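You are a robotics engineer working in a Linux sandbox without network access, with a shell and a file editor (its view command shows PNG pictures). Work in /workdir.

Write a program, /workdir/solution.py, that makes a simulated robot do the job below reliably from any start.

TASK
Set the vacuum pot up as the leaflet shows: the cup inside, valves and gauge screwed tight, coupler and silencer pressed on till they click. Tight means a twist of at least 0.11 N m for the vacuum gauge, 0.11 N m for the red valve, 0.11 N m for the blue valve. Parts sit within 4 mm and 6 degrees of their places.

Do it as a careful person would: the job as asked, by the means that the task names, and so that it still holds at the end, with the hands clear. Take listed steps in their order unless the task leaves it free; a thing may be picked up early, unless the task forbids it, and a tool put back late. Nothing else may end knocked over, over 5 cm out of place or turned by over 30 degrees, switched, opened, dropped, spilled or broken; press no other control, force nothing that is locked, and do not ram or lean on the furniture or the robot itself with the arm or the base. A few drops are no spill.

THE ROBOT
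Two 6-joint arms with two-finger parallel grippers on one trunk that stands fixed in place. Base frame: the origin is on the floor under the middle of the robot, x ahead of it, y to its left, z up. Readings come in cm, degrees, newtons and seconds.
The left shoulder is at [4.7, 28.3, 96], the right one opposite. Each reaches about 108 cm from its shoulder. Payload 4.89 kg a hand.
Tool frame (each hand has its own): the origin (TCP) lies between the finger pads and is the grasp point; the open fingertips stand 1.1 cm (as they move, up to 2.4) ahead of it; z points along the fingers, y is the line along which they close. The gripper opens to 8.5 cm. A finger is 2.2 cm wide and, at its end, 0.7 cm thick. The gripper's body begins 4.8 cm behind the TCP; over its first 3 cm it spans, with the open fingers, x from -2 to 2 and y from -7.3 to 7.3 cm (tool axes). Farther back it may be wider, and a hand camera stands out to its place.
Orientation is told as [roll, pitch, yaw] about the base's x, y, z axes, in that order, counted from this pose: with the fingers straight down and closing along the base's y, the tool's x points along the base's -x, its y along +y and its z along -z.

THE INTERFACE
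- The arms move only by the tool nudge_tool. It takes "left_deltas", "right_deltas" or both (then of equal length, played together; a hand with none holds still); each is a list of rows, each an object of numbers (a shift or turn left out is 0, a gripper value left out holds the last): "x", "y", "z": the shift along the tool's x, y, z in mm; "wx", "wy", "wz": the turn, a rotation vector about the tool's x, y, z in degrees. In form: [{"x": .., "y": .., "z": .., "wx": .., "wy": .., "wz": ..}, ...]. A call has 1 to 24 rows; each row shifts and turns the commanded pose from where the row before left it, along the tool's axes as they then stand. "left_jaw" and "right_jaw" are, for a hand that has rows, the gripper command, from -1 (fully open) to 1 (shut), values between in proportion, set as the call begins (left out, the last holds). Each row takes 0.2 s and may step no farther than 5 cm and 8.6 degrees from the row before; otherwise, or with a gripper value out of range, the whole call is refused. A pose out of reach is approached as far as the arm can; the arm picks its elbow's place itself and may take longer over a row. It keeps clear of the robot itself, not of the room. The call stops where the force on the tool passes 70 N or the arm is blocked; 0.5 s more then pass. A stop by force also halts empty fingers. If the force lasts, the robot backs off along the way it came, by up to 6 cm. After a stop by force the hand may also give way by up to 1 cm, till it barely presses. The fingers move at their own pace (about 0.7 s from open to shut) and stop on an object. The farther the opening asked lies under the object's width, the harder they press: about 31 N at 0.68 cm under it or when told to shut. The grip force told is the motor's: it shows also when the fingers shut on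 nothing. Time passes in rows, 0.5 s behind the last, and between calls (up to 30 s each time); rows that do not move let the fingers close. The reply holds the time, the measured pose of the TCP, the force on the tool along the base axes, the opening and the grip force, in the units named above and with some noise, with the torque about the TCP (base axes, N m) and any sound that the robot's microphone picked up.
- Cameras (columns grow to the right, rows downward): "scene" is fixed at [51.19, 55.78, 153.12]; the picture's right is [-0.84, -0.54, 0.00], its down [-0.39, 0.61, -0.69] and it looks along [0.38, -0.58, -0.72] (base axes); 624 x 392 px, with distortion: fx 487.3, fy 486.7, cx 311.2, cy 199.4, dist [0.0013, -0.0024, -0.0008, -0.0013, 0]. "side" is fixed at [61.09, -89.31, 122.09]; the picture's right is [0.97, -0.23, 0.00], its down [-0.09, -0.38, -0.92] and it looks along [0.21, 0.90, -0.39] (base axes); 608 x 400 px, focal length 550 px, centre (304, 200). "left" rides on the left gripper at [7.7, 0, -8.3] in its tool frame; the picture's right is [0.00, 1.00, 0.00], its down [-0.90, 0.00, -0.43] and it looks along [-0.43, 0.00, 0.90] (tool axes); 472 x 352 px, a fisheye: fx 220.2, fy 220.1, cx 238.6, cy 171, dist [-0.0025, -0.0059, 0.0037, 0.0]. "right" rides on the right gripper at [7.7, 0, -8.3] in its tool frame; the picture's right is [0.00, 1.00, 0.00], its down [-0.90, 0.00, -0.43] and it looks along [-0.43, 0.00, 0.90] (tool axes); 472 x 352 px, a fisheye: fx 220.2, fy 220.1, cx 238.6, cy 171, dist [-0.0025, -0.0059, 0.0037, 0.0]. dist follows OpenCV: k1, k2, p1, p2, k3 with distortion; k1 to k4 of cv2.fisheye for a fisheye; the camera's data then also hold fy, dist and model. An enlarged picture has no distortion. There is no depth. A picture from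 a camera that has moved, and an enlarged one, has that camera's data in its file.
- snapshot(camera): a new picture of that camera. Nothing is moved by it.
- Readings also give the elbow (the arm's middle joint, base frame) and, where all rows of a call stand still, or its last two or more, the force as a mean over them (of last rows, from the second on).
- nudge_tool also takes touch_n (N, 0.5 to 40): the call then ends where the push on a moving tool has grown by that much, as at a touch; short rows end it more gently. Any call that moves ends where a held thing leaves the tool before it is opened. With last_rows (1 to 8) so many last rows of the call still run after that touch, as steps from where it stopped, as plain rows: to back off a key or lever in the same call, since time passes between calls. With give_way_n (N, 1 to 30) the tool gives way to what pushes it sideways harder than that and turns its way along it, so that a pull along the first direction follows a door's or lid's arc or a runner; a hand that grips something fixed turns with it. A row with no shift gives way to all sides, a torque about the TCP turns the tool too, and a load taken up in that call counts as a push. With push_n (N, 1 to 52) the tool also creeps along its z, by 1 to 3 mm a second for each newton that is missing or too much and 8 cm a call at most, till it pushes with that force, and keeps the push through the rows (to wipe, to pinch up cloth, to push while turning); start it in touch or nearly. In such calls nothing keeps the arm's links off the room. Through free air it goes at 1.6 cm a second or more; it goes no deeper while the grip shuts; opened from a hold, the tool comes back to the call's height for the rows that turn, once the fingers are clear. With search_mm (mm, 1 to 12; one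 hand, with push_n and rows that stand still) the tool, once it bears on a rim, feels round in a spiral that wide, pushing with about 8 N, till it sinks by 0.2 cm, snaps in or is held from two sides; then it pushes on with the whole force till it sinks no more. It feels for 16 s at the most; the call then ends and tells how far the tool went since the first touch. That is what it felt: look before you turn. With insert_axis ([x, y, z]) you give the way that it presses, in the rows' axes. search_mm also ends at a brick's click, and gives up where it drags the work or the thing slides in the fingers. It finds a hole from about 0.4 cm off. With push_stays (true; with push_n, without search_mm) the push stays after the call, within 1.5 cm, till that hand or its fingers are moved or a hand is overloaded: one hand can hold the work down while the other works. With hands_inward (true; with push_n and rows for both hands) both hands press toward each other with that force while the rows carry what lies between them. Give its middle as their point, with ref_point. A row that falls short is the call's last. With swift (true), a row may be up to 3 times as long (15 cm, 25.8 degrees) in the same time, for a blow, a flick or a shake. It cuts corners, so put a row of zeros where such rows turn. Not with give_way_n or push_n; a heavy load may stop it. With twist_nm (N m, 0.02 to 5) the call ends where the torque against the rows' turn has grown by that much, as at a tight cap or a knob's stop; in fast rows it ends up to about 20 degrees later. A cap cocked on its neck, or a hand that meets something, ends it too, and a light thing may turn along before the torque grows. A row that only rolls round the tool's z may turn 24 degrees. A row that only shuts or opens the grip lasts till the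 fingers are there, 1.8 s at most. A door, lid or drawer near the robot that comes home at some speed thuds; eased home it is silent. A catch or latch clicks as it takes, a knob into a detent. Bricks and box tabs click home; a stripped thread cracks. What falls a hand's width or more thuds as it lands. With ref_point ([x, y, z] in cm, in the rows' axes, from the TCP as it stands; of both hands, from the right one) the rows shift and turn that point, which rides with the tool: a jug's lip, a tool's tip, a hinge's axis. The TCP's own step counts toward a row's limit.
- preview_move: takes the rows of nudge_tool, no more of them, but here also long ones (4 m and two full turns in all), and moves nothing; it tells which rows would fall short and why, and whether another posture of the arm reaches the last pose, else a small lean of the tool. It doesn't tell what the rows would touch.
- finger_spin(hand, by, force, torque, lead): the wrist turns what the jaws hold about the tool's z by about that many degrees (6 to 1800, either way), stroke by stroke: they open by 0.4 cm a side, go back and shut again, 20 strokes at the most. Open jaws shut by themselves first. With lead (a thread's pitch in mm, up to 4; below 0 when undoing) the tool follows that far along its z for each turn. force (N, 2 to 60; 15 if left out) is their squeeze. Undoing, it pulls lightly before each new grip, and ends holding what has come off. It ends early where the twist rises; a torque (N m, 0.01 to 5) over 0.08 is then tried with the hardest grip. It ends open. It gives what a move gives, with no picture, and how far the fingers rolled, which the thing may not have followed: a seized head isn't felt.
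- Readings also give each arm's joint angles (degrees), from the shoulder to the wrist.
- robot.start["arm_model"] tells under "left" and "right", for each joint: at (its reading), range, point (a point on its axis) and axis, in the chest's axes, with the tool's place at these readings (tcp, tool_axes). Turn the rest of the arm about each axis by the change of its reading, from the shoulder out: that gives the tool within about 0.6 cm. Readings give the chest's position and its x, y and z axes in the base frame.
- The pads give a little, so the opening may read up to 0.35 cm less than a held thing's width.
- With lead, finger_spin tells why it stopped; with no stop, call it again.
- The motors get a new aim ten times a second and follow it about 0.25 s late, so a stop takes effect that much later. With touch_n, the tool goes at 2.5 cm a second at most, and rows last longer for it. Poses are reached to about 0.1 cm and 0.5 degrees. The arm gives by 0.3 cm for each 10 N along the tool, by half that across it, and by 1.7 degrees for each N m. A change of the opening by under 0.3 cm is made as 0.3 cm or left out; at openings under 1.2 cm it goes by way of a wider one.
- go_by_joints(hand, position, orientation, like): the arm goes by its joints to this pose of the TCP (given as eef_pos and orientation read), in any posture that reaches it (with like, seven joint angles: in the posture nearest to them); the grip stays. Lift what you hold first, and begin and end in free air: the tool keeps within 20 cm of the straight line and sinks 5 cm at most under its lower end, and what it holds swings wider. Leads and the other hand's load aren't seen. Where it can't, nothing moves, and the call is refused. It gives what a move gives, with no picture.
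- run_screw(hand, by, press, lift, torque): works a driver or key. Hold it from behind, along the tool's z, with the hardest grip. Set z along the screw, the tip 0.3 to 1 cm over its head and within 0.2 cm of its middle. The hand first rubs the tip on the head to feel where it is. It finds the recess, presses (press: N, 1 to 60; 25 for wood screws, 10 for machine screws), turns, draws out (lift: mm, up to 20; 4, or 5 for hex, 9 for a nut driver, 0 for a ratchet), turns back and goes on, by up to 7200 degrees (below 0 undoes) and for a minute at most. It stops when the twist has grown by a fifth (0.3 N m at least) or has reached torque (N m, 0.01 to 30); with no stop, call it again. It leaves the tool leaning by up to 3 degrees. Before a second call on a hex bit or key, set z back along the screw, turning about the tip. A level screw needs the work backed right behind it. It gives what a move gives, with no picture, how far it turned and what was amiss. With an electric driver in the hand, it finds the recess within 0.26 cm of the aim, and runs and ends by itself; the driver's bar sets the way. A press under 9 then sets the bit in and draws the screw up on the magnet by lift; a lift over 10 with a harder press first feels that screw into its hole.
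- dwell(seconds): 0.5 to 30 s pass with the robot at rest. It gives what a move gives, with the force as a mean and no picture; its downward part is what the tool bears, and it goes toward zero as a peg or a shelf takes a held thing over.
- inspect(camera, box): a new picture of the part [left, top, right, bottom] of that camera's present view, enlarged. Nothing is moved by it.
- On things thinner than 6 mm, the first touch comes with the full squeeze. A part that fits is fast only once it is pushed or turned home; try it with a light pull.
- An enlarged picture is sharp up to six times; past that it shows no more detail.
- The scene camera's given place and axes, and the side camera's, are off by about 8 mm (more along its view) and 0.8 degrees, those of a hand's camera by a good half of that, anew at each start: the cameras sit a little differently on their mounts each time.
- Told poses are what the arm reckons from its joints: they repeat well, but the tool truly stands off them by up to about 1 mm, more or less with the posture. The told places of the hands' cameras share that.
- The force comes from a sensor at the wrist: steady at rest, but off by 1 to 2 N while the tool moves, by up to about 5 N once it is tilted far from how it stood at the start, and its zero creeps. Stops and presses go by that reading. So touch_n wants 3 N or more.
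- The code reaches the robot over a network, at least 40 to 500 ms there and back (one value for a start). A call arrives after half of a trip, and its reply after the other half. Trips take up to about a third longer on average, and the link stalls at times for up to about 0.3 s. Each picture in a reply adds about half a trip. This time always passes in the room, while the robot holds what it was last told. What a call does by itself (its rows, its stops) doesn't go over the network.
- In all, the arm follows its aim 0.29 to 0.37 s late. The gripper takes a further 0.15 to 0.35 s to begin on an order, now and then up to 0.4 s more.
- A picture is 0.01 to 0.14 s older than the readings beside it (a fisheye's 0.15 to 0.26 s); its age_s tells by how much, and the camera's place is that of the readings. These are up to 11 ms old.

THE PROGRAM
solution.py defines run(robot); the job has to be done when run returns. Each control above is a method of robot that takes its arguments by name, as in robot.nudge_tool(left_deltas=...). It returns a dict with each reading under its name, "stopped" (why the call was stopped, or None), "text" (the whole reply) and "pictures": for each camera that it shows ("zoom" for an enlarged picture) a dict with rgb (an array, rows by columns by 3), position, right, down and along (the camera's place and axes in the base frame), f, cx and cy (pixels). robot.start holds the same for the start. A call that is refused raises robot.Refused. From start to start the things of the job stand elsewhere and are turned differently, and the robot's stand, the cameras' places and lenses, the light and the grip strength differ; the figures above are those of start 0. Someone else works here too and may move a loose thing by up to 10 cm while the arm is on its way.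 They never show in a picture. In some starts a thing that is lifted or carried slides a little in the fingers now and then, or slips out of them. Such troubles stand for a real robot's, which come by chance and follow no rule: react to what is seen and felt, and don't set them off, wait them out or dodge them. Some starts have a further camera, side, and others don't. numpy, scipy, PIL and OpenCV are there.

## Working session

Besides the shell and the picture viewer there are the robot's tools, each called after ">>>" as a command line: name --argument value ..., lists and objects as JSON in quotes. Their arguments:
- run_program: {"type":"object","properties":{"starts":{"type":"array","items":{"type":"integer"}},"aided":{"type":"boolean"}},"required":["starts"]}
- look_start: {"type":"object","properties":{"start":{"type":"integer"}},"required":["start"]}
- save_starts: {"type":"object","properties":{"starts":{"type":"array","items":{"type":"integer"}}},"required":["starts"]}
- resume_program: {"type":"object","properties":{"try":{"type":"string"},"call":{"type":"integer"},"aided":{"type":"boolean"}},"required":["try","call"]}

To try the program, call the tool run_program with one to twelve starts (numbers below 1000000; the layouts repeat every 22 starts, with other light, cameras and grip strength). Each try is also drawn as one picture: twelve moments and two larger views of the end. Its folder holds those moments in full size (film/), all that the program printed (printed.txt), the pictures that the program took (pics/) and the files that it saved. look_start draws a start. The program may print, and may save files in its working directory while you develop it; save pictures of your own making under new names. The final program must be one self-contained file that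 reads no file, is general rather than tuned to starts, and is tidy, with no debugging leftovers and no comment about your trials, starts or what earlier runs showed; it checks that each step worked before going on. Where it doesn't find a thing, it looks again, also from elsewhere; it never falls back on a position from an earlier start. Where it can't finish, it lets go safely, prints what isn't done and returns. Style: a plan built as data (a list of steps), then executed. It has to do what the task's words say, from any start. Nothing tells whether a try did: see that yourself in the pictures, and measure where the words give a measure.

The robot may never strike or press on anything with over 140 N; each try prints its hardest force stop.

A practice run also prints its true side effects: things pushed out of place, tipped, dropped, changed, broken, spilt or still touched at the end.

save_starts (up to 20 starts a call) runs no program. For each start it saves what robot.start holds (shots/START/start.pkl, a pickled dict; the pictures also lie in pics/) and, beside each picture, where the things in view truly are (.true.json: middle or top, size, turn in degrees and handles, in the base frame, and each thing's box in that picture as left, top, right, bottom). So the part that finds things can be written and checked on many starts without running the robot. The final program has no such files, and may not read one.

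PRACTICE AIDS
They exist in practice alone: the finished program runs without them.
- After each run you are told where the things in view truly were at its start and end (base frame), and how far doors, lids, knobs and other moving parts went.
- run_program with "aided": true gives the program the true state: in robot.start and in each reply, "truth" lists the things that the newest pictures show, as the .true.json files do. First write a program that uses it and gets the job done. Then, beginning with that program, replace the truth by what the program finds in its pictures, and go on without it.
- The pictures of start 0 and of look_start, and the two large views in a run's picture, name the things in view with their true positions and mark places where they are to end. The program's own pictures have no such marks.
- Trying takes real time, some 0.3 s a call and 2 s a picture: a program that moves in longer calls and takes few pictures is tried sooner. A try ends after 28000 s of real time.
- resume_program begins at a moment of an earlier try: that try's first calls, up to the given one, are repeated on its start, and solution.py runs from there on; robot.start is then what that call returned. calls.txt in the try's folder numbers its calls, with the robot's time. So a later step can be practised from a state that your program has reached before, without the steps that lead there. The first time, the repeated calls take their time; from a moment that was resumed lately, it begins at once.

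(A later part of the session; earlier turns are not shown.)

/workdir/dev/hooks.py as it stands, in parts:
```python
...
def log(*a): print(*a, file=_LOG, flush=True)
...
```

View /workdir/runs/019_start0/film.png

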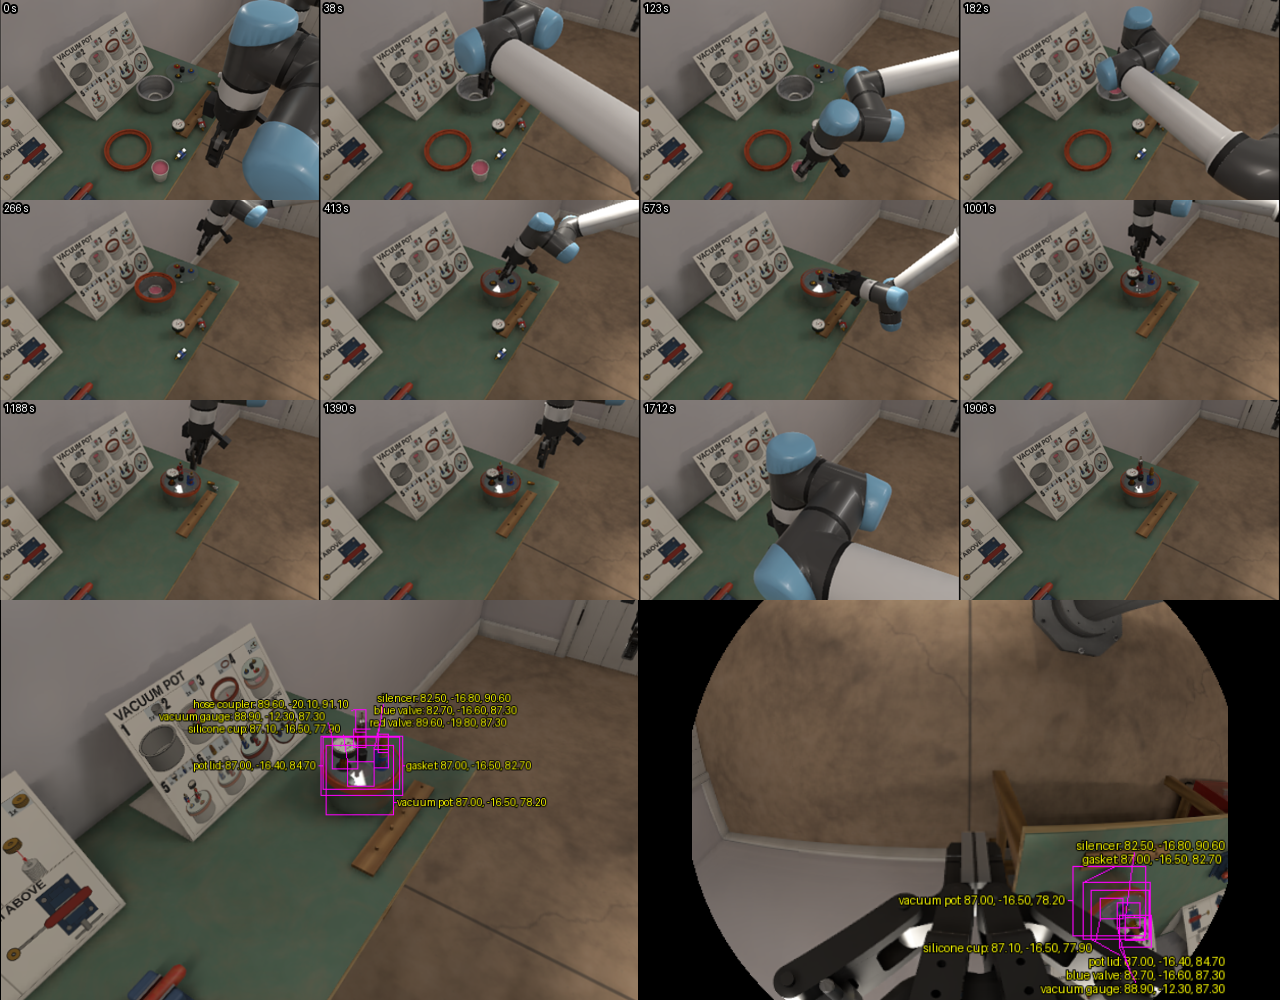

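```bash
cd /workdir && cat > dev/lg.sh <<'EOF'
#!/bin/bash
# lg.sh run from to
awk -v a=$2 -v b=$3 '/^  \[/{n=substr($1,2,length($1)-2)+0} n>=a && n<=b' /workdir/runs/$1*/log.txt | sed 's/nudge_ deltas=//; s/\.0\b//g' | cut -c1-${4:-250}
EOF
chmod +x dev/lg.sh; dev/lg.sh 019_start0 143 152; dev/lg.sh 019_start0 204 216;  dev/lg.sh 019_start0 256 280
```

```text
  [143] 325.2 R nudge_ right=8 [93.25, -8.44, 91.12] [0, -11.7, 15.2] F [-0.3, 0.4, 0.9] M [-0.06, 0.01, 0] w 3.63 0.1 | 
CONFIRM lid [94.48 -8.04 84.76] t0 ERR [ 0.08 -0.04  0.06] dt0 v144
  [145] 329.7 R nudge_ right=12 touch_n=5 [93.96, -8.06, 87.26] [0.1, -12.2, 14.7] F [-0.4, -0.4, 0.6] M [0.05, -0.03, 0.02] w 3.63 0.1 | 
  [146] 331.4 R nudge_ right=1 jaw=1 [93.97, -8.07, 87.29] [0.1, -12.2, 14.7] F [0.2, -1.9, 1.1] M [0.24, 0.07, -0.02] w 2.42 30.2 | 
  [147] 335.3 R nudge_ right=24 touch_n=25 [89.64, -12.16, 88.6] [1.3, -14.3, 15.1] F [3.5, 3.4, 2] M [0.04, -0.02, 0.11] w 2.5 30.2 | stopped in row 16 (right hand): the force on the tool changed by as much as was asked; the commanded pose now lies 
  [148] 337.4 R nudge_ right=6 [89.97, -11.88, 88.62] [1.4, -14.4, 15.1] F [4.1, 3.4, 1.5] M [0, -0.06, 0.07] w 2.46 30.7 | 
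  [149] 339.4 R nudge_ right=1 jaw=0.15 [89.98, -11.87, 88.58] [1.5, -14.5, 15.1] F [0.1, -0.3, 0.9] M [0.04, 0.06, 0.02] w 3.59 0.1 | 
  [150] 341.3 R nudge_ right=5 [88.9, -12.32, 92.49] [1.3, -14.1, 15.1] F [0, -0.3, 0.1] M [0.05, 0.02, 0.01] w 3.59 0.1 | 
  [151] 343.3 R nudge_ right=5 [82.45, -14.58, 100.05] [0.1, -14.6, 19.4] F [0, 0.5, 0.6] M [-0.06, 0.02, -0.01] w 3.59 0.1 | 
  [152] 345.4 R nudge_ right=1 jaw=-1 [82.46, -14.57, 100.04] [0.1, -14.6, 19.4] F [-0.4, -0.2, 0.3] M [0.03, -0.04, 0.01] w 8.46 0 | 
  [205] 457.5 R nudge_ right=3 [68.9, -4.44, 79.14] [-0.4, -33.9, -47.6] F [-0.6, -1.3, -0.4] M [0.15, -0.09, 0.09] w 3.98 0 | 
  [206] 459.9 R nudge_ right=8 touch_n=5 [69.87, -5.27, 76.95] [0.2, -34, -47.5] F [-0.7, -1.1, 0] M [0.15, -0.1, 0.07] w 3.98 0 | 
  [207] 461.6 R nudge_ right=1 jaw=1 [69.86, -5.26, 76.94] [0.2, -34, -47.5] F [-1.2, -1, 0.5] M [0.17, -0.11, 0.09] w 2.85 31.1 | 
  [208] 462.9 R nudge_ right=2 [69.86, -5.27, 76.94] [0.2, -34, -47.5] F [-0.9, -1.1, 0.3] M [0.19, -0.09, 0.1] w 2.85 30.5 | 
  [209] 464.8 R nudge_ right=5 [69.86, -5.3, 79.5] [0.2, -34, -47.5] F [-1.1, -1, -1.1] M [0.11, -0.16, 0.08] w 2.85 30.6 | 
  REFUSED nudge_tool Refused('row 23 steps farther than a row can; nothing moved')
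PRINT Trouble with the red valve tight on the red stud: row 23 steps farther than a row can; nothing moved. (call 209, cpu 111)
  [210] 466.7 R nudge_ right=3 [69.82, -5.29, 78.94] [0.2, -34, -47.5] F [-1.6, -1.6, -1] M [0.21, -0.23, 0.16] w 2.85 30.5 | 
INHAND 0.31 before red valve [70.5  -5.99 77.32] t99 ERR [-0.1   0.01  0.12] dt-1 | after red valve [70.79 -6.15 77.3 ] t100 ERR [ 0.19 -0.15  0.1 ] dt-0 v211
  [212] 469.3 R nudge_ right=5 [69.94, -4.77, 78.16] [-18.6, -31.6, -38.4] F [-0.4, -2, -2] M [0.17, -0.12, 0.06] w 2.85 31.1 | 
  [213] 471.9 R nudge_ right=10 touch_n=4 [69.95, -4.77, 77.02] [-18.5, -31.9, -39.1] F [-1, -1.8, -0.5] M [0.18, -0.15, 0.07] w 2.85 30.2 | stopped in row 9 (right hand): the force on the tool changed by as much as was asked; the commanded pose now 
  [214] 473.3 R nudge_ right=1 jaw=0.06 [69.95, -4.79, 77.08] [-18.4, -32, -39.1] F [-0.9, -2.2, 0.9] M [0.1, -0.19, 0.07] w 4.06 0.2 | 
  [215] 475.2 R nudge_ right=5 [69.2, -2.57, 80.24] [-18.5, -31.9, -39.1] F [-0.6, -2.2, -1.7] M [0.15, -0.15, 0.04] w 4.06 0.1 | 
  [216] 478.2 R nudge_ right=10 [68.95, -14.03, 104.06] [-0.1, -0.3, 0.1] F [0.1, 0.1, -0.3] M [-0.04, 0.03, 0.01] w 4.06 0.2 | 
  [257] 563 R nudge_ right=4 [80.52, -16.95, 89.72] [-1.7, -74.1, -7.7] F [-0.2, -2.2, -0.8] M [0.17, -0.07, 0.35] w 2.85 30.7 | 
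INHAND 0.08 before blue valve [ 82.65 -17.43  90.09] t0 ERR [ 0.25 -0.13  0.19] dt-1 | after blue valve [ 82.6  -17.36  90.12] t1 ERR [ 0.2  -0.06  0.22] dt-0 v258
  [259] 565.7 R nudge_ right=4 [80.59, -16.85, 88.62] [0.1, -73.5, -14.7] F [0, -2.4, -0.8] M [0.16, -0.07, 0.36] w 2.85 30.9 | 
  [260] 567.7 R nudge_ right=10 touch_n=4 [80.67, -16.81, 88.03] [0.1, -73.6, -14.7] F [0, -2.1, 0.4] M [0.15, -0.12, 0.31] w 2.85 31.2 | stopped in row 6 (right hand): the force on the tool changed by as much as was asked; the commanded pose now lie
  [261] 572.9 R nudge_ right=3 push_n=8 search_mm=4 [80.82, -16.99, 87.42] [1.9, -74.4, -15.7] F [-0.2, -1.7, 0.8] M [0.19, -0.08, 0.33] w 2.85 30.3 | the right tool went since the first touch: [0.17, -0.18, -0.61] / stopped in row 3 (right hand): it
  [262] 574.4 R nudge_ right=1 jaw=0.05 [80.82, -16.99, 87.42] [1.9, -74.4, -15.8] F [-0.5, -2, -0.1] M [0.15, -0.1, 0.32] w 4.06 0 | 
  [263] 576.3 R nudge_ right=5 [77.08, -16.06, 88.41] [2, -74.5, -15.8] F [0.5, -2.4, -0.3] M [0.15, -0.08, 0.32] w 4.06 0.1 | 
  [264] 579.5 R nudge_ right=10 [79.12, -16.48, 97.86] [0, -14.7, -20.7] F [-0.4, -0.8, -0.1] M [0.11, -0.06, 0.01] w 4.06 0 | 
  [265] 581.4 R nudge_ right=1 jaw=-1 [79.12, -16.47, 97.85] [0, -14.7, -20.7] F [-0.3, -0.9, -0.3] M [0.11, -0.03, 0.01] w 8.5 0 | 
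  [268] 585.5 R nudge_ right=12 [80.45, -21.06, 97.78] [0.1, -14.2, 54.4] F [0, 0.4, 0.6] M [-0.09, 0.03, 0.03] w 8.5 0.1 | 
EXAMINE lid [ 86.9  -16.83  84.79] t0 ERR [ 0.   -0.03  0.09] dt0 0.61+0.93 moved 0.10 v266 v269
EXAMINE blue valve [ 82.68 -17.51  87.76] t0 ERR [ 0.08 -0.01  0.16] dt0 0.51+0.64 moved 0.19 v267 v270
  [271] 591.2 R nudge_ right=1 jaw=0.2 [80.45, -21.05, 97.78] [0.1, -14.2, 54.4] F [-0.1, 0.3, 0.6] M [-0.07, 0.01, 0.03] w 3.35 0.1 | 
  [272] 594 R nudge_ right=9 [82.5, -17.72, 94.42] [0, 0.1, 2.5] F [-0.2, -0.4, 0.3] M [0.04, -0.04, 0.01] w 3.35 0.1 | 
  [273] 595.4 R nudge_ right=3 [82.52, -17.77, 93.45] [0, 0.1, 2.6] F [-0.4, -0.3, 0.3] M [0.03, -0.05, 0.02] w 3.35 0.2 | 
  [274] 597.7 R nudge_ right=7 touch_n=5 [82.54, -17.76, 91.12] [0.2, -0.2, 2.6] F [0.1, -0.1, 0.1] M [0.01, 0.03, 0.01] w 3.35 0 | 
  [275] 599.2 R nudge_ right=1 jaw=0.55 [82.55, -17.75, 91.17] [0.2, -0.3, 2.5] F [0.2, 0.1, 0.1] M [0.08, 0, 0] w 1.99 2.8 | 
  [276] 663.6 R finger by=1440 force=15 torque=0.17 lead=1 [82.47, -17.63, 90.91] [0.9, 0.2, -146.8] F [0, 0.3, -0.3] M [-0.04, 0.01, 0] w 3.04 0.1 | fingers rolled: 1050 / strokes: 7
  [277] 685.2 R finger by=1440 force=15 torque=0.17 lead=1 [82.5, -17.64, 90.9] [-0.2, -0.6, 2.5] F [0, -0.5, -0.4] M [0.06, 0.01, -0.01] w 2.92 0 | fingers rolled: 19 / strokes: 2 / stopped: the twist at the wrist rose to the torque asked for
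  [278] 697.5 R finger by=1440 force=15 torque=0.17 lead=1 [82.51, -17.64, 90.91] [-0.2, -0.7, -0.2] F [0.1, -0.2, -0.4] M [0.03, 0.02, 0.01] w 2.92 0 | fingers rolled: 1 / strokes: 2 / stopped: the twist at the wrist rose to the torque asked for
  [279] 699.4 R nudge_ right=5 [82.49, -17.65, 94.1] [-0.2, -0.7, -0.2] F [-0.2, -0.5, -0.2] M [0.06, -0.02, 0] w 2.92 0 | 
  [280] 702.5 R nudge_ right=9 [79.67, -14.89, 97.35] [-0.1, -14.4, -45.3] F [-0.1, -0.9, -0.3] M [0.1, -0.04, 0.02] w 2.92 0.1 | 
```

```bash
cd /workdir && dev/lg.sh 019_start0 393 409 230;  dev/lg.sh 019_start0 436 456 230 | grep -v SEARCH
```

```text
  [394] 1149.8 R nudge_ right=1 jaw=0.24 [71.9, -31.24, 84.91] [0, -14.7, 21.8] F [0.1, 0.3, 0.8] M [-0.06, 0.05, 0] w 3.24 0.1 | 
  [395] 1152.3 R nudge_ right=8 [75.26, -29.78, 81.15] [0.3, 5.3, -13.9] F [-0.3, -0.2, -0.3] M [0.02, -0.03, 0] w 3.24 0 | 
CONFIRM coupler [ 75.43 -29.89  75.06] t90 ERR [ 0.13 -0.09  0.06] dt0 v396
  [397] 1154.8 R nudge_ right=3 [75.13, -29.9, 79.66] [-0.1, 5.6, -13.9] F [0.3, -0.2, 0.3] M [0.02, 0.06, 0.01] w 3.24 0 | 
  [398] 1157.3 R nudge_ right=8 touch_n=5 [74.96, -29.76, 77.22] [-0.1, 5, -13.9] F [0, 0, 0.3] M [-0.01, 0.01, 0.01] w 3.24 0.1 | 
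  [399] 1158.8 R nudge_ right=1 jaw=1 [74.95, -29.76, 77.2] [-0.1, 5.1, -13.9] F [-0.1, -0.1, 0.4] M [0.02, 0, 0.01] w 1.99 30.7 | 
  [400] 1160.2 R nudge_ right=2 [74.95, -29.76, 77.2] [-0.1, 5.1, -13.9] F [-0.4, -0.4, 0.1] M [0.07, -0.04, 0] w 1.99 30.4 | 
  [401] 1162.1 R nudge_ right=5 [74.95, -29.74, 79.69] [-0.1, 5.1, -13.9] F [0, -0.4, -1] M [0.06, 0.03, 0] w 1.99 30.8 | 
  [402] 1168 R nudge_ right=24 [86.74, -22.45, 96.51] [44.5, -70.2, -0.7] F [1.4, -1.2, 0.7] M [-0.03, 0.16, 0.38] w 1.99 30.6 | 
  [403] 1169.9 R nudge_ right=5 [88.09, -21.55, 93.52] [1.3, -84.8, 43.8] F [2.1, -0.7, 0.8] M [-0.05, 0.14, 0.41] w 1.99 31.4 | 
CONFIRM red valve [ 89.65 -19.84  87.45] t0 ERR [ 0.05 -0.04  0.15] dt0 v404
INHAND 2.10 before coupler [ 89.6  -20.03  94.08] t0 ERR [0.2  0.17 0.08] dt-3 | after coupler [ 89.91 -19.67  93.81] t25 ERR [ 0.51  0.53 -0.19] dt22 v405
TROUBLE there is no clear way for the arm @ plan_way<travel<insert<<genexpr><seat<run
PRINT Trouble with the coupler clicked onto the red valve: there is no clear way for the arm. (call 405, cpu 209)
  [406] 1177.8 R nudge_ right=21 [74.26, -29.54, 79.23] [0, -20.2, -16] F [-0.5, -0.5, 0.4] M [0.1, -0.02, 0.02] w 1.99 30.3 | 
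INHAND 0.85 before coupler [ 75.61 -29.89  76.99] t90 ERR [ 0.21 -0.09 -0.71] dt29 | after coupler [ 75.91 -29.99  77.44] t98 ERR [ 0.51 -0.19 -0.26] dt37 v407
  [408] 1180.3 R nudge_ right=4 [73.58, -29.35, 77.82] [0.2, -28.5, -15.5] F [-0.6, -0.7, 0.3] M [0.1, -0.02, 0.05] w 1.99 31.3 | 
  [409] 1182.1 R nudge_ right=10 touch_n=4 [73.63, -29.44, 77.45] [0.2, -28.5, -15.5] F [-0.9, -0.7, 1.5] M [0.13, -0.08, 0.07] w 1.99 30.4 | stopped in row 5 (right hand): the force on the tool changed by as much as was asked; th
  [436] 1232.1 R nudge_ right=12 [73.85, -26.22, 85] [0.2, -14.6, -52.7] F [-0.9, -1.1, 0.1] M [0.16, -0.12, 0.03] w 8.5 0.2 | 
EXAMINE silencer [ 78.35 -31.64  74.96] t96 ERR [ 0.05 -0.04  0.16] dt-2 0.77+0.59 moved 0.23 v434 v437
EXAMINE coupler [ 76.27 -29.48  75.03] t90 ERR [ 0.17 -0.08  0.03] dt-1 0.52+0.47 moved 0.11 v435 v438
PLAN coupler right cost 1.28 chord 1.8 w 2 open 3.2 tilt 15/15 roll 8/-126 slack 24.7/4.3 room 0.58/0.92 [-2.21 -0.59  1.5 ] to [ 88.36 -33.8   74.98] 5s
  [439] 1242.7 R nudge_ right=1 jaw=0.24 [73.86, -26.22, 85.01] [0.2, -14.6, -52.7] F [-0.9, -0.9, -0.5] M [0.13, -0.12, 0.02] w 3.28 0.1 | 
  [440] 1245.2 R nudge_ right=8 [75.13, -30.91, 81.12] [15, 0.2, -15] F [-0.2, 0, 0.7] M [-0.04, 0.01, 0.01] w 3.28 0.1 | 
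CONFIRM coupler [ 76.24 -29.47  75.06] t91 ERR [ 0.14 -0.07  0.06] dt-0 v441
  [442] 1247.9 R nudge_ right=3 [75.28, -30.45, 79.64] [15, 0.9, -14] F [-0.2, -0.1, 0.9] M [-0.03, 0.01, 0.03] w 3.28 0 | 
  [443] 1250.2 R nudge_ right=7 touch_n=5 [75.41, -29.91, 77.29] [15, 0.9, -14] F [0.3, -0.3, 0.7] M [-0.01, 0.09, 0.05] w 3.28 0 | 
  [444] 1251.9 R nudge_ right=1 jaw=1 [75.4, -29.92, 77.27] [14.9, 0.9, -14] F [0, 0, 1.3] M [-0.09, 0.06, 0.02] w 1.95 31.2 | 
  [445] 1253.2 R nudge_ right=2 [75.4, -29.92, 77.27] [15, 0.9, -14] F [0.3, -0.4, 1] M [0, 0.1, 0.04] w 1.95 31.1 | 
  [446] 1255 R nudge_ right=5 [75.39, -29.94, 79.79] [15, 0.9, -14] F [0.2, 0.1, 0.1] M [-0.06, 0.07, 0.02] w 1.95 30.7 | 
  [447] 1260.9 R nudge_ right=24 [87.87, -32.23, 79.21] [14.8, 0.3, 126.7] F [-0.2, -0.5, -1.1] M [0.03, -0.01, -0.01] w 1.95 30.9 | 
INHAND 1.49 before coupler [ 86.96 -31.99  76.99] t90 ERR [-0.04  0.01  0.09] dt0 | after coupler [ 86.72 -32.15  76.24] t108 ERR [-0.28 -0.15 -0.66] dt18 v448
  [449] 1263.6 R nudge_ right=5 [88.45, -32.83, 78.79] [15.7, -14.6, 123] F [0.6, -0.2, -1.2] M [0.01, 0.14, 0] w 1.95 30.5 | 
  [450] 1266.5 R nudge_ right=10 touch_n=4 [88.34, -32.82, 77.58] [15.2, -16.7, 122.7] F [1.2, 0.1, -0.2] M [-0.03, 0.18, 0.05] w 1.95 30.5 | stopped in row 10 (right hand): the force on the tool changed by as much as was asked; t
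  [451] 1267.9 R nudge_ right=1 jaw=0.24 [88.34, -32.82, 77.58] [15.3, -16.7, 122.7] F [1.1, 0, -0.9] M [-0.02, 0.23, 0.05] w 3.24 0.1 | 
  [452] 1269 R nudge_ right=5 [88.35, -32.89, 78.2] [15.1, -16.6, 122.7] F [0.7, 0.2, -1.4] M [-0.03, 0.21, 0.04] w 3.24 0 | right hand out of reach, approached as far as the arm can: row 1 (row 1: joint 3 at its end (1 is at the 
TROUBLE the right arm fell short: out of reach @ move<back_off<release<set_down<set_aside<make_room
PRINT Trouble with the silencer clicked onto the blue valve: the right arm fell short: out of reach. (call 452, cpu 232)
  [453] 1270.2 R nudge_ right=5 [88.45, -32.92, 78.75] [14.8, -16.4, 122.8] F [0.3, 0.3, -1.1] M [-0.04, 0.13, 0.03] w 3.24 0.1 | right hand out of reach, approached as far as the arm can: row 1 (row 1: joint 3 at its end (1 is at
TROUBLE the right arm fell short: out of reach @ move<back_off<let_go<recover<run<run
PRINT While letting go: the right arm fell short: out of reach. (call 453, cpu 232)
  [454] 1276 R nudge_ right=24 [80.26, -1.05, 104.08] [0.2, 0.1, -0.1] F [-0.3, -0.3, -0.3] M [0.03, -0.04, -0.01] w 3.24 0 | 
  [455] 1277.3 R nudge_ right=2 [80.26, -1.07, 104.11] [0.2, 0.1, 0] F [0, -0.4, -0.1] M [0.03, 0.01, -0.01] w 3.24 0 | 
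  [456] 1279.2 R nudge_ right=1 jaw=-1 [80.26, -1.06, 104.11] [0.2, 0.1, 0] F [-0.3, -0.4, 0.1] M [0.05, -0.04, -0.01] w 8.5 0.1 | 
```

```bash
cd /workdir && for r in 019_start0 019_start1 019_start4 019_start5; do echo $r; grep -A2 -B2 'touch_n=25' runs/$r/log.txt | sed 's/nudge_ //' | cut -c1-170; grep -B1 'CONFIRM gasket' runs/$r/log.txt | grep 'w 2.4' | cut -c1-150 | head -1; done
```

```text
019_start0
  [145] 329.7 R right=12 touch_n=5 [93.96, -8.06, 87.26] [0.1, -12.2, 14.7] F [-0.4, -0.4, 0.6] M [0.05, -0.03, 0.02] w 3.63 0.1 | 
  [146] 331.4 R right=1 jaw=1.0 [93.97, -8.07, 87.29] [0.1, -12.2, 14.7] F [0.2, -1.9, 1.1] M [0.24, 0.07, -0.02] w 2.42 30.2 | 
  [147] 335.3 R right=24 touch_n=25 [89.64, -12.16, 88.6] [1.3, -14.3, 15.1] F [3.5, 3.4, 2.0] M [0.04, -0.02, 0.11] w 2.5 30.2 | stopped in row 16 (right hand): the forc
  [148] 337.4 R right=6 [89.97, -11.88, 88.62] [1.4, -14.4, 15.1] F [4.1, 3.4, 1.5] M [0.0, -0.06, 0.07] w 2.46 30.7 | 
  [149] 339.4 R right=1 jaw=0.15 [89.98, -11.87, 88.58] [1.5, -14.5, 15.1] F [0.1, -0.3, 0.9] M [0.04, 0.06, 0.02] w 3.59 0.1 | 
--
  [183] 405.9 R right=12 touch_n=5 [94.32, -9.16, 87.16] [0.0, -24.0, 15.0] F [-0.4, 0.1, 1.0] M [-0.03, 0.03, -0.01] w 3.63 0.1 | 
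  [184] 407.5 R right=1 jaw=1.0 [94.29, -9.16, 87.09] [0.0, -24.0, 15.0] F [-3.4, -1.2, 4.3] M [-0.42, -0.11, -0.01] w 2.38 31.0 | 
  [185] 413.2 R right=24 touch_n=25 [86.05, -17.04, 87.08] [0.1, -24.5, 15.2] F [6.2, 7.3, 2.1] M [0.08, -0.16, 0.09] w 2.38 30.9 | 
  [186] 415.3 R right=6 [86.15, -17.05, 87.09] [0.0, -24.0, 14.9] F [-3.1, -0.6, 2.4] M [-0.14, -0.02, -0.17] w 2.38 30.7 | 
  [187] 416.8 R right=1 jaw=0.15 [86.14, -17.03, 86.99] [0.0, -24.0, 14.9] F [-0.1, -0.1, 0.6] M [0.02, 0.03, 0.02] w 3.59 0.0 | 
  [120] 281.7 R nudge_ right=15 [93.92, -8.1, 89.64] [-0.1, -12.0, 15.3] F [-0.3, 0.2, -3.6] M [-0.02, -0.01, -0.02] w 2.42 30.8 | 
019_start1
  [148] 319.8 L left=12 touch_n=5 [89.59, -0.2, 87.26] [0.0, -11.9, -15.0] F [0.2, 0.2, 0.5] M [0.0, 0.07, -0.01] w 3.6 0.0 | 
  [149] 321.4 L left=1 jaw=1.0 [89.59, -0.19, 87.28] [0.0, -11.9, -15.0] F [0.0, 0.0, 1.0] M [-0.07, 0.1, -0.11] w 2.35 40.0 | 
  [150] 327.0 L left=24 touch_n=25 [88.41, 11.23, 87.31] [-0.3, -12.1, -15.1] F [0.0, -9.1, -0.4] M [0.05, -0.05, -0.04] w 2.35 39.8 | 
  [151] 332.6 L left=24 touch_n=25 [87.23, 23.01, 87.32] [-0.3, -12.1, -15.1] F [1.0, -8.5, 0.1] M [-0.04, 0.07, -0.05] w 2.35 39.9 | 
  [152] 337.0 L left=18 touch_n=25 [86.32, 31.73, 87.34] [-0.7, -12.2, -15.1] F [1.4, -9.5, -2.1] M [-0.05, 0.0, -0.04] w 2.35 39.8 | 
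  [153] 339.0 L left=6 [86.33, 31.74, 87.27] [0.0, -11.9, -14.9] F [-0.1, -0.1, -3.4] M [0.04, 0.04, 0.0] w 2.35 39.7 | 
  [154] 340.3 L left=1 jaw=0.15 [86.36, 31.74, 87.39] [0.0, -11.9, -15.0] F [0.4, 0.0, -0.3] M [0.0, 0.07, -0.01] w 3.6 0.0 | 
  [122] 267.9 R nudge_ right=16 [89.6, -0.32, 89.9] [-0.1, -12.2, 0.1] F [0.2, 0.1, -3.0] M [-0.02, 0.07, 0.01] w 2.41 39.9 | 
019_start4
  [342] 659.0 L left=12 touch_n=5 [87.79, -4.61, 87.1] [0.0, -23.9, -14.8] F [-0.4, -0.4, 0.8] M [0.05, -0.02, 0.09] w 3.6 0.1 | 
  [343] 660.3 L left=1 jaw=1.0 [87.8, -4.58, 87.14] [0.1, -24.6, -14.9] F [0.0, 0.7, 2.2] M [-0.01, -0.02, 0.12] w 2.41 45.0 | 
  [344] 665.8 L left=24 touch_n=25 [85.1, 6.66, 87.14] [-0.3, -24.7, -15.3] F [2.2, -10.2, 0.6] M [-0.09, -0.18, -0.02] w 2.41 45.1 | 
  [345] 671.0 L left=22 touch_n=25 [82.67, 17.34, 87.15] [-0.2, -24.4, -15.3] F [1.9, -9.5, 0.8] M [0.01, -0.08, 0.02] w 2.41 45.0 | 
  [346] 672.9 L left=6 [82.79, 17.32, 87.16] [-0.1, -24.3, -15.1] F [-0.6, -3.3, -3.5] M [0.0, 0.08, 0.07] w 2.41 45.0 | 
  [347] 675.1 L left=1 jaw=0.15 [82.81, 17.31, 87.13] [0.0, -24.3, -15.1] F [-0.7, -0.7, 0.9] M [0.1, -0.05, 0.11] w 3.6 0.1 | 
019_start5
  [172] 375.1 L left=12 touch_n=5 [96.1, 3.89, 87.07] [0.0, -24.1, -15.0] F [-0.5, 0.7, -0.8] M [-0.13, -0.05, 0.02] w 3.56 0.0 | 
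  [173] 376.7 L left=1 jaw=1.0 [96.09, 3.87, 87.08] [0.0, -24.2, -15.1] F [-0.8, 0.1, 0.0] M [-0.25, 0.1, -0.04] w 2.35 37.6 | 
  [174] 382.3 L left=24 touch_n=25 [93.23, 14.88, 87.12] [-0.5, -24.5, -15.2] F [2.4, -9.5, 0.1] M [-0.36, -0.09, -0.11] w 2.35 38.3 | 
  [175] 387.9 L left=24 touch_n=25 [90.3, 26.52, 87.09] [-0.1, -24.3, -15.2] F [1.6, -7.3, -0.5] M [-0.13, -0.02, -0.07] w 2.35 37.6 | 
  [176] 393.5 L left=24 touch_n=25 [87.45, 37.85, 87.12] [-0.6, -24.5, -15.1] F [2.3, -9.6, -0.4] M [-0.36, -0.02, -0.11] w 2.35 37.7 | 
  [177] 395.1 L left=4 touch_n=25 [86.88, 39.92, 87.11] [-0.2, -24.3, -15.2] F [3.5, -7.3, -0.6] M [-0.14, -0.02, -0.1] w 2.35 38.1 | 
  [178] 398.0 L left=6 [86.94, 39.79, 87.06] [0.0, -24.1, -15.0] F [0.2, 0.7, -0.3] M [-0.14, 0.14, -0.01] w 2.35 37.7 | 
  [179] 400.3 L left=1 jaw=0.15 [86.93, 39.81, 87.17] [0.0, -24.1, -15.0] F [-0.5, 0.9, -1.0] M [-0.15, -0.08, 0.0] w 3.59 0.1 | 
```

```bash
cd /workdir && for r in 019_start1 019_start4 019_start5; do echo $r; grep INHAND runs/$r/log.txt | sed -E 's/\[[^]]*\] t([0-9]+) ERR/t\1/g; s/INHAND //; s/  +/ /g' | cut -c1-150; done; dev/lg.sh 019_start4 113 140 170 | grep -v INHAND
```

```text
019_start1
0.06 before cup t0 [0.08 0. 0.24] dt0 | after cup t0 [ 0.05 -0.03 0.18] dt0 v065
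0.07 before gasket t0 [ 0.04 -0.01 0.01] dt-1 | after gasket t0 [-0.01 -0.06 0. ] dt-1 v095
0.10 before lid t0 [ 0.06 -0.02 0.18] dt0 | after lid t1 [ 0.07 -0.03 0.08] dt1 v124
0.07 before lid t0 [0.02 0.03 0.09] dt0 | after lid t1 [0.03 0.03 0.07] dt1 v130
0.43 before blue valve t90 [-0.02 -0.05 0.11] dt0 | after blue valve t90 [ 0.3 0.04 -0.16] dt-0 v179
0.13 before red valve t0 [-0.04 -0.02 -0.02] dt0 | after red valve t0 [ 0.01 -0. 0.07] dt0 v223
0.39 before blue valve t90 [-0.04 -0.03 0.14] dt0 | after blue valve t90 [ 0.22 0.04 -0.13] dt-0 v295
0.19 before gauge t0 [-0.07 0.04 0.12] dt-1 | after gauge t0 [-0.21 0.01 0.23] dt-1 v354
0.25 before blue valve t0 [-0.07 0. -0.07] dt-1 | after blue valve t1 [ 0.22 -0.06 -0.09] dt0 v402
0.28 before silencer t0 [0.05 0.04 0.04] dt-1 | after silencer t2 [-0.17 0.02 -0.01] dt1 v450
019_start4
0.00 before cup t0 [0.08 0.04 0.13] dt-1 | after cup t0 [0.08 0.04 0.13] dt-1 v063
0.16 before gasket t0 [0.03 0.04 0.04] dt0 | after gasket t0 [-0.09 -0.06 0.03] dt0 v093
0.10 before lid t0 [ 0.01 -0.06 0.08] dt-1 | after lid t1 [ 0.07 -0.06 0. ] dt-0 v122
0.05 before lid t0 [0.06 0.03 0.04] dt0 | after lid t0 [0.08 0.03 0. ] dt0 v128
0.02 before lid t0 [ 0.07 -0.04 -0.06] dt0 | after lid t0 [ 0.07 -0.02 -0.05] dt0 v134
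0.56 before lid t1 [ 0.03 -0.06 0.58] dt-0 | after lid t1 [ 0.03 -0.09 0.01] dt-0 v139
0.60 before lid t0 [ 0. -0.02 0.56] dt0 | after lid t1 [ 0.05 -0.02 -0.04] dt1 v259
0.04 before lid t1 [ 0.03 0.04 -0.05] dt1 | after lid t0 [ 0.06 0.02 -0.06] dt0 v261
0.03 before lid t0 [ 0.02 -0.05 -0.02] dt0 | after lid t0 [ 0.04 -0.03 -0.01] dt0 v267
0.02 before lid t0 [ 0.09 -0.07 -0.01] dt0 | after lid t0 [ 0.08 -0.06 0.01] dt0 v273
0.04 before lid t0 [ 0.07 -0.04 -0.03] dt0 | after lid t0 [ 0.08 -0.02 -0.06] dt0 v278
0.82 before lid t0 [-0.03 0.03 0.81] dt0 | after lid t0 [ 0.01 0.01 -0.01] dt0 v322
0.04 before lid t0 [-0. 0.01 0.02] dt0 | after lid t0 [0.02 0.02 0.01] dt0 v324
0.47 before blue valve t1 [-0.04 -0.15 -0.04] dt1 | after blue valve t1 [0.15 0.22 0.12] dt1 v374
0.08 before blue valve t0 [0.13 0.26 0.15] dt-1 | after blue valve t1 [0.14 0.29 0.2 ] dt-0 v376
0.61 before red valve t0 [-0.13 -0.14 0. ] dt-3 | after red valve t2 [0.27 0.1 0.06] dt-1 v450
0.06 before red valve t0 [0.14 0.15 0.04] dt-1 | after red valve t0 [0.19 0.2 0.04] dt-1 v452
019_start5
0.30 before cup t0 [ 0.08 -0.04 -0.15] dt-1 | after cup t2 [ 0.01 -0.02 0.11] dt1 v095
0.43 before gasket t0 [-0.02 0.04 0.39] dt-1 | after gasket t1 [-0.09 0.01 -0.04] dt0 v123
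0.01 before gasket t0 [-0.03 -0.03 -0.03] dt0 | after gasket t0 [-0.04 -0.04 -0.03] dt0 v125
0.09 before lid t0 [0.08 0. 0.02] dt0 | after lid t0 [ 0.09 -0.08 0.06] dt0 v154
0.21 before red valve t0 [ 0.02 -0.03 -0.03] dt-1 | after red valve t3 [ 0.04 0.11 -0.05] dt2 v204
0.43 before blue valve t0 [-0.08 -0.01 -0.1 ] dt0 | after blue valve t1 [0.2 0.08 0.14] dt1 v249
0.04 before blue valve t0 [0.15 0.06 0.08] dt-1 | after blue valve t1 [0.16 0.07 0.1 ] dt-0 v251
1.62 before gauge t1 [0.05 0.05 0.15] dt-0 | after gauge t13 [-0.06 0.12 -1.35] dt12 v299
0.69 before gauge t0 [ 0.19 0.06 -1.31] dt-14 | after gauge t9 [ 0.27 0.14 -1.84] dt-5 v301
0.00 before gauge t0 [ 0.53 0.26 -1.79] dt-22 | after gauge t0 [ 0.53 0.26 -1.79] dt-22 v303
0.00 before gauge t0 [ 0.58 0.23 -1.84] dt-22 | after gauge t0 [ 0.58 0.23 -1.84] dt-22 v309
0.81 before gauge t0 [ 0.6 0.17 -1.78] dt-22 | after gauge t10 [ 0.61 0.18 -2.33] dt-12 v315
0.00 before gauge t0 [ 0.98 0.23 -2.22] dt-32 | after gauge t0 [ 0.98 0.23 -2.22] dt-32 v317
0.00 before gauge t1 [ 0.97 0.29 -2.19] dt-31 | after gauge t1 [ 0.97 0.29 -2.19] dt-31 v322
  [113] 242.6 R nudge_ right=5 [84.97, -33.16, 82.25] [-0.1, -12.1, -14.7] F [-0.3, -0.3, 0.2] M [0.03, -0.02, 0.01] w 3.65 0.1 | 
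CONFIRM lid [ 86.21 -33.51  75.9 ] t0 ERR [ 0.01 -0.01  0.1 ] dt0 v114
  [115] 245 R nudge_ right=3 [85.3, -33.25, 80.84] [-0.7, -12.3, -14.9] F [-0.3, 0.2, 0.5] M [-0.02, -0.01, 0.02] w 3.65 0.1 | 
  [116] 247.3 R nudge_ right=8 touch_n=5 [85.77, -33.37, 78.37] [-0.4, -11.8, -15] F [-0.4, 0.2, 0.3] M [-0.05, -0.02, 0.01] w 3.65 0 | 
  [117] 248.7 R nudge_ right=1 jaw=1 [85.76, -33.37, 78.37] [-0.3, -11.8, -15] F [-0.4, 0, 0.7] M [-0.07, 0.09, 0] w 2.35 44.9 | 
  [118] 249.8 R nudge_ right=2 [85.76, -33.37, 78.37] [-0.3, -11.8, -15] F [-0.2, -0.2, 0.7] M [-0.11, 0.04, 0] w 2.35 44.5 | 
  [119] 251.6 R nudge_ right=5 [85.8, -33.43, 80.85] [-0.4, -11.8, -15] F [-0.2, -0.2, -3.5] M [0.01, -0.02, 0] w 2.35 44.3 | 
  [120] 255.9 R nudge_ right=17 [88.19, -4.89, 89.85] [0.3, -12, 15] F [0.2, -0.1, -2.8] M [-0.02, 0.08, 0.03] w 2.35 44.5 | 
CONFIRM gasket [88.65 -4.84 82.86] t1 ERR [ 0.05 -0.04  0.16] dt1 v121
  [123] 258.8 R nudge_ right=4 [88.14, -4.96, 88.73] [-0.2, -12.2, 15.1] F [0.3, 0.2, -2.9] M [-0.05, 0.08, 0.01] w 2.35 45.1 | 
  [124] 261.5 R nudge_ right=10 touch_n=8 [88.24, -4.98, 87.29] [-0.3, -11.7, 15.2] F [-1.1, -0.8, 4.2] M [0.3, 0.16, 0.05] w 2.35 45.1 | 
  [125] 263.4 R nudge_ right=6 [88.27, -4.96, 89.92] [-0.4, -11.6, 15.1] F [0.3, -0.3, -3.8] M [0.02, 0.08, -0.03] w 2.35 44.1 | 
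  [126] 264.8 R nudge_ right=3 [88.29, -4.96, 89.89] [-0.4, -11.6, 15.1] F [-0.1, -0.2, -3.9] M [0, 0.01, -0.02] w 2.35 45.3 | 
CONFIRM gasket [88.66 -4.84 82.86] t1 ERR [ 0.06 -0.04  0.16] dt1 v127
  [129] 267.6 R nudge_ right=4 [88.13, -4.97, 88.79] [-0.4, -11.6, 15.1] F [0.2, -0.2, -2.6] M [0.02, 0.1, 0.02] w 2.35 44.9 | 
  [130] 270.3 R nudge_ right=10 touch_n=8 [88.16, -4.87, 87.28] [-0.3, -11.7, 14.7] F [-0.6, 0.3, 3.4] M [-0.24, -0.05, 0.06] w 2.35 45.2 | 
  [131] 272.3 R nudge_ right=6 [88.17, -4.81, 89.91] [-0.4, -11.6, 14.6] F [0.1, -0.2, -3.6] M [0.02, 0.04, 0] w 2.35 44.8 | 
  [132] 273.6 R nudge_ right=3 [88.18, -5.02, 89.93] [-0.4, -11.6, 14.6] F [0, 0.2, -3.8] M [-0.04, 0.03, -0.02] w 2.35 44.4 | 
CONFIRM gasket [88.65 -4.84 82.86] t1 ERR [ 0.05 -0.04  0.16] dt1 v133
  [135] 276.5 R nudge_ right=4 [88.17, -4.93, 88.81] [-0.2, -12, 15.1] F [0, 0.3, -2.6] M [-0.07, 0.06, -0.03] w 2.35 45.1 | 
  [136] 279.2 R nudge_ right=10 touch_n=8 [88.16, -4.88, 87.27] [-0.2, -12, 15.1] F [-0.2, -0.2, 3.7] M [0.12, 0.21, -0.02] w 2.35 44.9 | 
  [137] 281.1 R nudge_ right=6 [88.17, -4.92, 89.89] [-0.2, -12, 15.1] F [0.2, -0.1, -3.9] M [-0.01, 0.04, -0.01] w 2.35 44.9 | 
TROUBLE the lid does not go onto its seat @ seat<run<run<<module><_run_code<_run_module_as_main
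PRINT Trouble with the lid in the gasket: the lid does not go onto its seat. (call 137, cpu 79)
  [138] 285.6 R nudge_ right=18 [85.77, -33.21, 80.36] [-0.4, -11.3, -14.9] F [0, 0.2, -2.9] M [-0.02, 0.06, 0] w 2.35 45.3 | 
  [140] 287.4 R nudge_ right=3 [85.68, -33.3, 80.23] [-0.3, -11.9, -14.4] F [-0.2, -0.2, -3.3] M [0.01, 0.02, 0.01] w 2.35 44.9 | 
```

```bash
cd /workdir && dev/lg.sh 019_start4 376 410 270 | grep -v SEARCH | cut -c1-270; dev/lg.sh 019_start4 505 517 200 | grep -v SEARCH; dev/lg.sh 019_start4 538 560 270 | grep finger
```

```text
  [377] 739.5 R nudge_ right=4 [86.37, 12.3, 89.23] [-2.2, -73.4, 76.3] F [0.1, -0.7, 1.1] M [-0.23, 0.1, 0.06] w 2.81 45.3 | 
  [378] 741.4 R nudge_ right=9 touch_n=4 [86.39, 12.28, 88.61] [-1.1, -73.8, 75.2] F [0.2, -0.4, 2] M [-0.18, 0.07, 0.03] w 2.81 44.7 | stopped in row 6 (right hand): the force on the tool changed by as much as was asked; the commanded pose now lies on the row's line, a
  [379] 748.8 R nudge_ right=3 push_n=8 search_mm=4 [86.59, 12.52, 87.97] [1.2, -74.3, 73.2] F [-0.2, -0.4, 2.3] M [-0.23, 0.08, 0.04] w 2.81 45.3 | the right tool went since the first touch: [0.24, 0.22, -0.62] / stopped in row 3 (right hand): it sank and bears again, 
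  [380] 750.2 R nudge_ right=1 jaw=0.05 [86.59, 12.52, 87.97] [1.2, -74.3, 73.3] F [0.1, -0.5, 2] M [-0.25, 0.11, 0.04] w 4.09 0.1 | 
  [381] 751.9 R nudge_ right=5 [85.63, 8.84, 89.03] [1.2, -74.4, 73.3] F [0.3, -0.6, 1.3] M [-0.15, 0.11, 0.08] w 4.09 0.1 | 
  [382] 754.5 R nudge_ right=9 [84.44, 9.32, 96.55] [0.1, -27.3, 59.8] F [0.2, -0.3, 1] M [-0.02, 0.06, 0.02] w 4.09 0 | 
  [383] 756.3 R nudge_ right=1 jaw=-1 [84.45, 9.32, 96.54] [0.1, -27.3, 59.8] F [0.1, -0.5, 0.9] M [0.01, 0.05, 0.02] w 8.53 0.1 | 
  [386] 759 R nudge_ right=9 [81.6, 13.59, 96.56] [0.2, -27.7, 9.5] F [0.6, -0.5, 0.9] M [0.04, 0.16, 0.05] w 8.53 0.1 | 
EXAMINE lid [83.83 16.9  84.83] t0 ERR [ 0.03 -0.    0.13] dt0 0.63+0.88 moved 0.18 v384 v387
EXAMINE blue valve [87.21 14.44 87.77] t0 ERR [ 0.01 -0.06  0.17] dt0 0.52+0.51 moved 0.31 v385 v388
  [389] 768 R nudge_ right=19 [48.04, -52.49, 105.19] [-0.2, -0.2, 0] F [-0.3, -0.4, 0.3] M [0.05, -0.01, 0.01] w 8.53 0.1 | 
  [390] 769.7 L nudge_ left=1 jaw=0.2 [48, 52.47, 104.91] [0, 0, -0.2] F [0.8, 0.3, -0.5] M [-0.04, 0.14, -0.01] w 3.39 0.1 | 
  [391] 773.5 L nudge_ left=15 [87.47, 14.23, 94.53] [-0.2, 0.1, -3.6] F [0.6, 0.6, -0.1] M [-0.08, 0.11, -0.01] w 3.39 0.1 | 
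  [392] 774.9 L nudge_ left=3 [87.41, 14.33, 93.53] [0.1, -0.4, -4.1] F [0.6, 0.4, 0.1] M [-0.04, 0.11, 0] w 3.39 0.1 | 
  [393] 777 L nudge_ left=7 touch_n=5 [87.52, 14.32, 91.28] [0.2, 0.4, -3.6] F [1, 0.5, 0] M [-0.07, 0.16, 0] w 3.39 0.1 | 
  [394] 778.5 L nudge_ left=1 jaw=0.55 [87.52, 14.32, 91.28] [0.2, 0.4, -3.6] F [1.1, 0.6, 0.3] M [-0.04, 0.17, 0] w 2.15 15.8 | 
  [395] 844.2 L finger by=1440 force=15 torque=0.17 lead=1 [87.26, 14.29, 91.49] [-0.6, 0.2, -172.9] F [1, -0.1, 0] M [0.01, 0.15, -0.01] w 3.19 0.1 | fingers rolled: 701 / strokes: 6
  [396] 906.6 L finger by=1440 force=15 torque=0.17 lead=1 [87.34, 14.36, 91.31] [-0.5, 0.2, -162.7] F [1.1, 0.5, 0] M [-0.06, 0.18, 0] w 1.39 0.1 | fingers rolled: 490 / strokes: 6 / stopped: it turns too hard, or the strokes slip, at about 0.16 N m
  [397] 954.1 L finger by=1440 force=15 torque=0.17 lead=1 [87.29, 14.35, 91.32] [0.2, 0.3, -13.6] F [1.1, 0.4, -0.1] M [-0.05, 0.18, -0.01] w 1.39 0 | fingers rolled: 190 / strokes: 5 / stopped: the twist at the wrist rose to the torque asked for
  [398] 993.5 L finger by=1440 force=15 torque=0.17 lead=1 [87.31, 14.36, 91.28] [0, 0, -19.1] F [0.8, 0.7, -0.1] M [-0.09, 0.14, 0] w 1.39 0.1 | fingers rolled: 160 / strokes: 5 / stopped: it turns too hard, or the strokes slip, at about 0.16 N m
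  [399] 1071 L finger by=1440 force=15 torque=0.17 lead=1 [87.31, 14.34, 91.29] [0, -0.2, -35.8] F [1.2, 0.3, 0] M [-0.04, 0.21, 0] w 1.39 0 | fingers rolled: 556 / strokes: 10
  [400] 1138.4 L finger by=1440 force=15 torque=0.17 lead=1 [87.25, 14.32, 91.29] [0, 0, 15.8] F [0.6, 0.5, 0] M [-0.06, 0.1, -0.01] w 1.39 0 | fingers rolled: 468 / strokes: 8 / stopped: the twist at the wrist rose to the torque asked for
  [401] 1177.6 L finger by=1440 force=15 torque=0.17 lead=1 [87.3, 14.33, 91.28] [0, -0.1, -18.1] F [0.7, 0.9, -0.1] M [-0.14, 0.12, -0.01] w 1.39 0.1 | fingers rolled: 190 / strokes: 5 / stopped: it turns too hard, or the strokes slip, at about 0.15 N m
  [402] 1255.3 L finger by=1440 force=15 torque=0.17 lead=1 [87.33, 14.23, 91.26] [-0.1, -0.5, -36.6] F [0.5, 0.3, -0.3] M [-0.05, 0.08, 0.01] w 1.39 0.1 | fingers rolled: 557 / strokes: 10
  [403] 1257.1 L nudge_ left=5 [87.32, 14.24, 94.43] [-0.1, -0.5, -36.6] F [1, 0.8, -0.3] M [-0.11, 0.15, 0] w 1.39 0.1 | 
  [404] 1259.2 L nudge_ left=5 [83.75, 15.56, 97.44] [-0.1, -14.6, -19.1] F [0.5, 0, 0] M [0, 0.06, 0.03] w 1.39 0.1 | 
  [405] 1260.9 L nudge_ left=1 jaw=-1 [83.75, 15.56, 97.44] [-0.1, -14.5, -19.1] F [0.2, 0, 0] M [0, 0.04, 0.04] w 8.53 0 | 
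  [408] 1264.3 L nudge_ left=12 [87.73, 18.32, 97.42] [-0.2, -14.5, -93.6] F [0.8, 0.6, -0.3] M [-0.1, 0.13, 0] w 8.53 0.1 | 
EXAMINE lid [83.7  16.98 84.73] t0 ERR [-0.1  -0.02  0.03] dt0 0.59+0.89 moved 0.18 v406 v409
EXAMINE blue valve [87.03 14.31 87.33] t0 ERR [-0.07  0.01  0.03] dt0 0.52+0.56 moved 0.06 v407 v410
TROUBLE the blue valve did not get tight @ tighten<run<run<<module><_run_code<_run_module_as_main
PRINT Trouble with the blue valve tight on the blue stud: the blue valve did not get tight. (call 410, cpu 205)
  [506] 1882.7 R nudge_ right=10 [48.05, -52.56, 104.93] [0, 0.1, 0] F [0.4, -0.6, 1.1] M [0.08, 0.09, 0.01] w 8.47 0 | 
  [507] 1885.9 L nudge_ left=12 [79.63, 25.07, 100.11] [0.1, -14.6, -68] F [1.2, 0.6, -0.3] M [-0.11, 0.17, -0.02] w 8.47 0.1 | 
  [509] 1889.2 L nudge_ left=12 [74.6, 16.16, 100.02] [0, -14.5, 7.1] F [0.7, -0.1, 0.6] M [0, 0.1, 0.03] w 8.47 0 | 
EXAMINE lid [82.96 17.17 84.65] t0 ERR [-0.04 -0.03 -0.05] dt0 0.71+0.78 moved 0.06 v508 v510
  [511] 1897.4 L nudge_ left=17 [75.46, 7.7, 86.61] [0.1, -14.5, -104] F [1.5, 0.6, -0.4] M [-0.12, 0.23, -0.03] w 8.47 0.1 | 
  [513] 1900.7 L nudge_ left=12 [70.97, 5.8, 86.71] [-0.1, -14.4, -29.2] F [1, -0.3, 0.5] M [0.05, 0.15, 0.02] w 8.47 0.1 | 
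EXAMINE gauge [74.23  3.86 76.84] t0 ERR [-0.07 -0.04  0.14] dt0 0.64+0.71 moved 0.28 v512 v514
PLAN gauge left cost 0.06 chord 1.8 w 5 open 6.2 tilt 0/0 roll -19/-9 slack 14.2/13.4 room 0.57/2.50 [0.   0.   4.92] to [78.58 16.15 84.85] 1s
  [515] 1905.2 L nudge_ left=1 jaw=-0.46 [70.97, 5.8, 86.71] [-0.1, -14.4, -29.2] F [1, -0.3, 0.2] M [0.04, 0.15, 0.01] w 6.21 0.1 | 
  [516] 1907.3 L nudge_ left=7 [74.22, 3.85, 83.03] [0.3, 0.3, 0.1] F [1.2, 0.4, 0] M [-0.06, 0.17, -0.01] w 6.21 0.1 | 
TROUBLE the gauge has moved @ confirm<pick<seat<run<run
PRINT Trouble with the gauge tight on the black stud: the gauge has moved. (call 517, cpu 269)
  [544] 2011.1 L finger by=1440 force=15 torque=0.17 lead=1 [86.04, 13.89, 91.3] [0, 0.2, -148.1] F [1.1, 0.5, -0.4] M [-0.08, 0.16, -0.02] w 1.39 0.1 | fingers rolled: 480 / strokes: 6 / stopped: it turns too hard, or the strokes slip, at about 0.16 N m
  [545] 2057.8 L finger by=1440 force=15 torque=0.17 lead=1 [86.03, 13.92, 91.31] [0, -0.2, -29.3] F [1.7, 0.5, -0.1] M [-0.07, 0.25, -0.01] w 1.39 0.1 | fingers rolled: 216 / strokes: 5 / stopped: it turns too hard, or the strokes slip, at about 0.16 N m
  [546] 2095.4 L finger by=1440 force=15 torque=0.17 lead=1 [86.07, 13.9, 91.3] [0, -0.3, -24.4] F [1.5, 0.4, -0.3] M [-0.05, 0.22, -0.01] w 1.39 0.1 | fingers rolled: 156 / strokes: 5 / stopped: it turns too hard, or the strokes slip, at about 0.16 N m
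  [547] 2137.5 L finger by=1440 force=15 torque=0.17 lead=1 [86.08, 13.92, 91.3] [0.1, -0.1, -148.1] F [1.3, 0.7, -0.7] M [-0.11, 0.19, -0.02] w 1.39 0.1 | fingers rolled: 280 / strokes: 5 / stopped: the twist at the wrist rose to the torque asked for
  [548] 2184.1 L finger by=1440 force=15 torque=0.17 lead=1 [86.02, 13.92, 91.32] [0, 0, -29.2] F [1.4, 0.5, -0.1] M [-0.06, 0.21, -0.01] w 1.39 0.1 | fingers rolled: 216 / strokes: 5 / stopped: the twist at the wrist rose to the torque asked for
  [549] 2221.7 L finger by=1440 force=15 torque=0.17 lead=1 [86.07, 13.89, 91.34] [0, -0.1, -30.4] F [1.4, 0.4, -0.4] M [-0.07, 0.2, -0.01] w 1.39 0.1 | fingers rolled: 156 / strokes: 5 / stopped: it turns too hard, or the strokes slip, at about 0.16 N m
  [550] 2283.2 L finger by=1440 force=15 torque=0.17 lead=1 [86.07, 13.87, 91.3] [-0.1, -0.4, -159.7] F [1.1, 0.2, -1.1] M [-0.04, 0.16, -0.01] w 1.39 0 | fingers rolled: 850 / strokes: 6
  [551] 2354.8 L finger by=1440 force=15 torque=0.17 lead=1 [86.05, 13.84, 91.28] [-0.3, -0.2, -159.6] F [1.6, 0.6, -0.7] M [-0.1, 0.23, -0.01] w 1.39 0.1 | fingers rolled: 900 / strokes: 6
```

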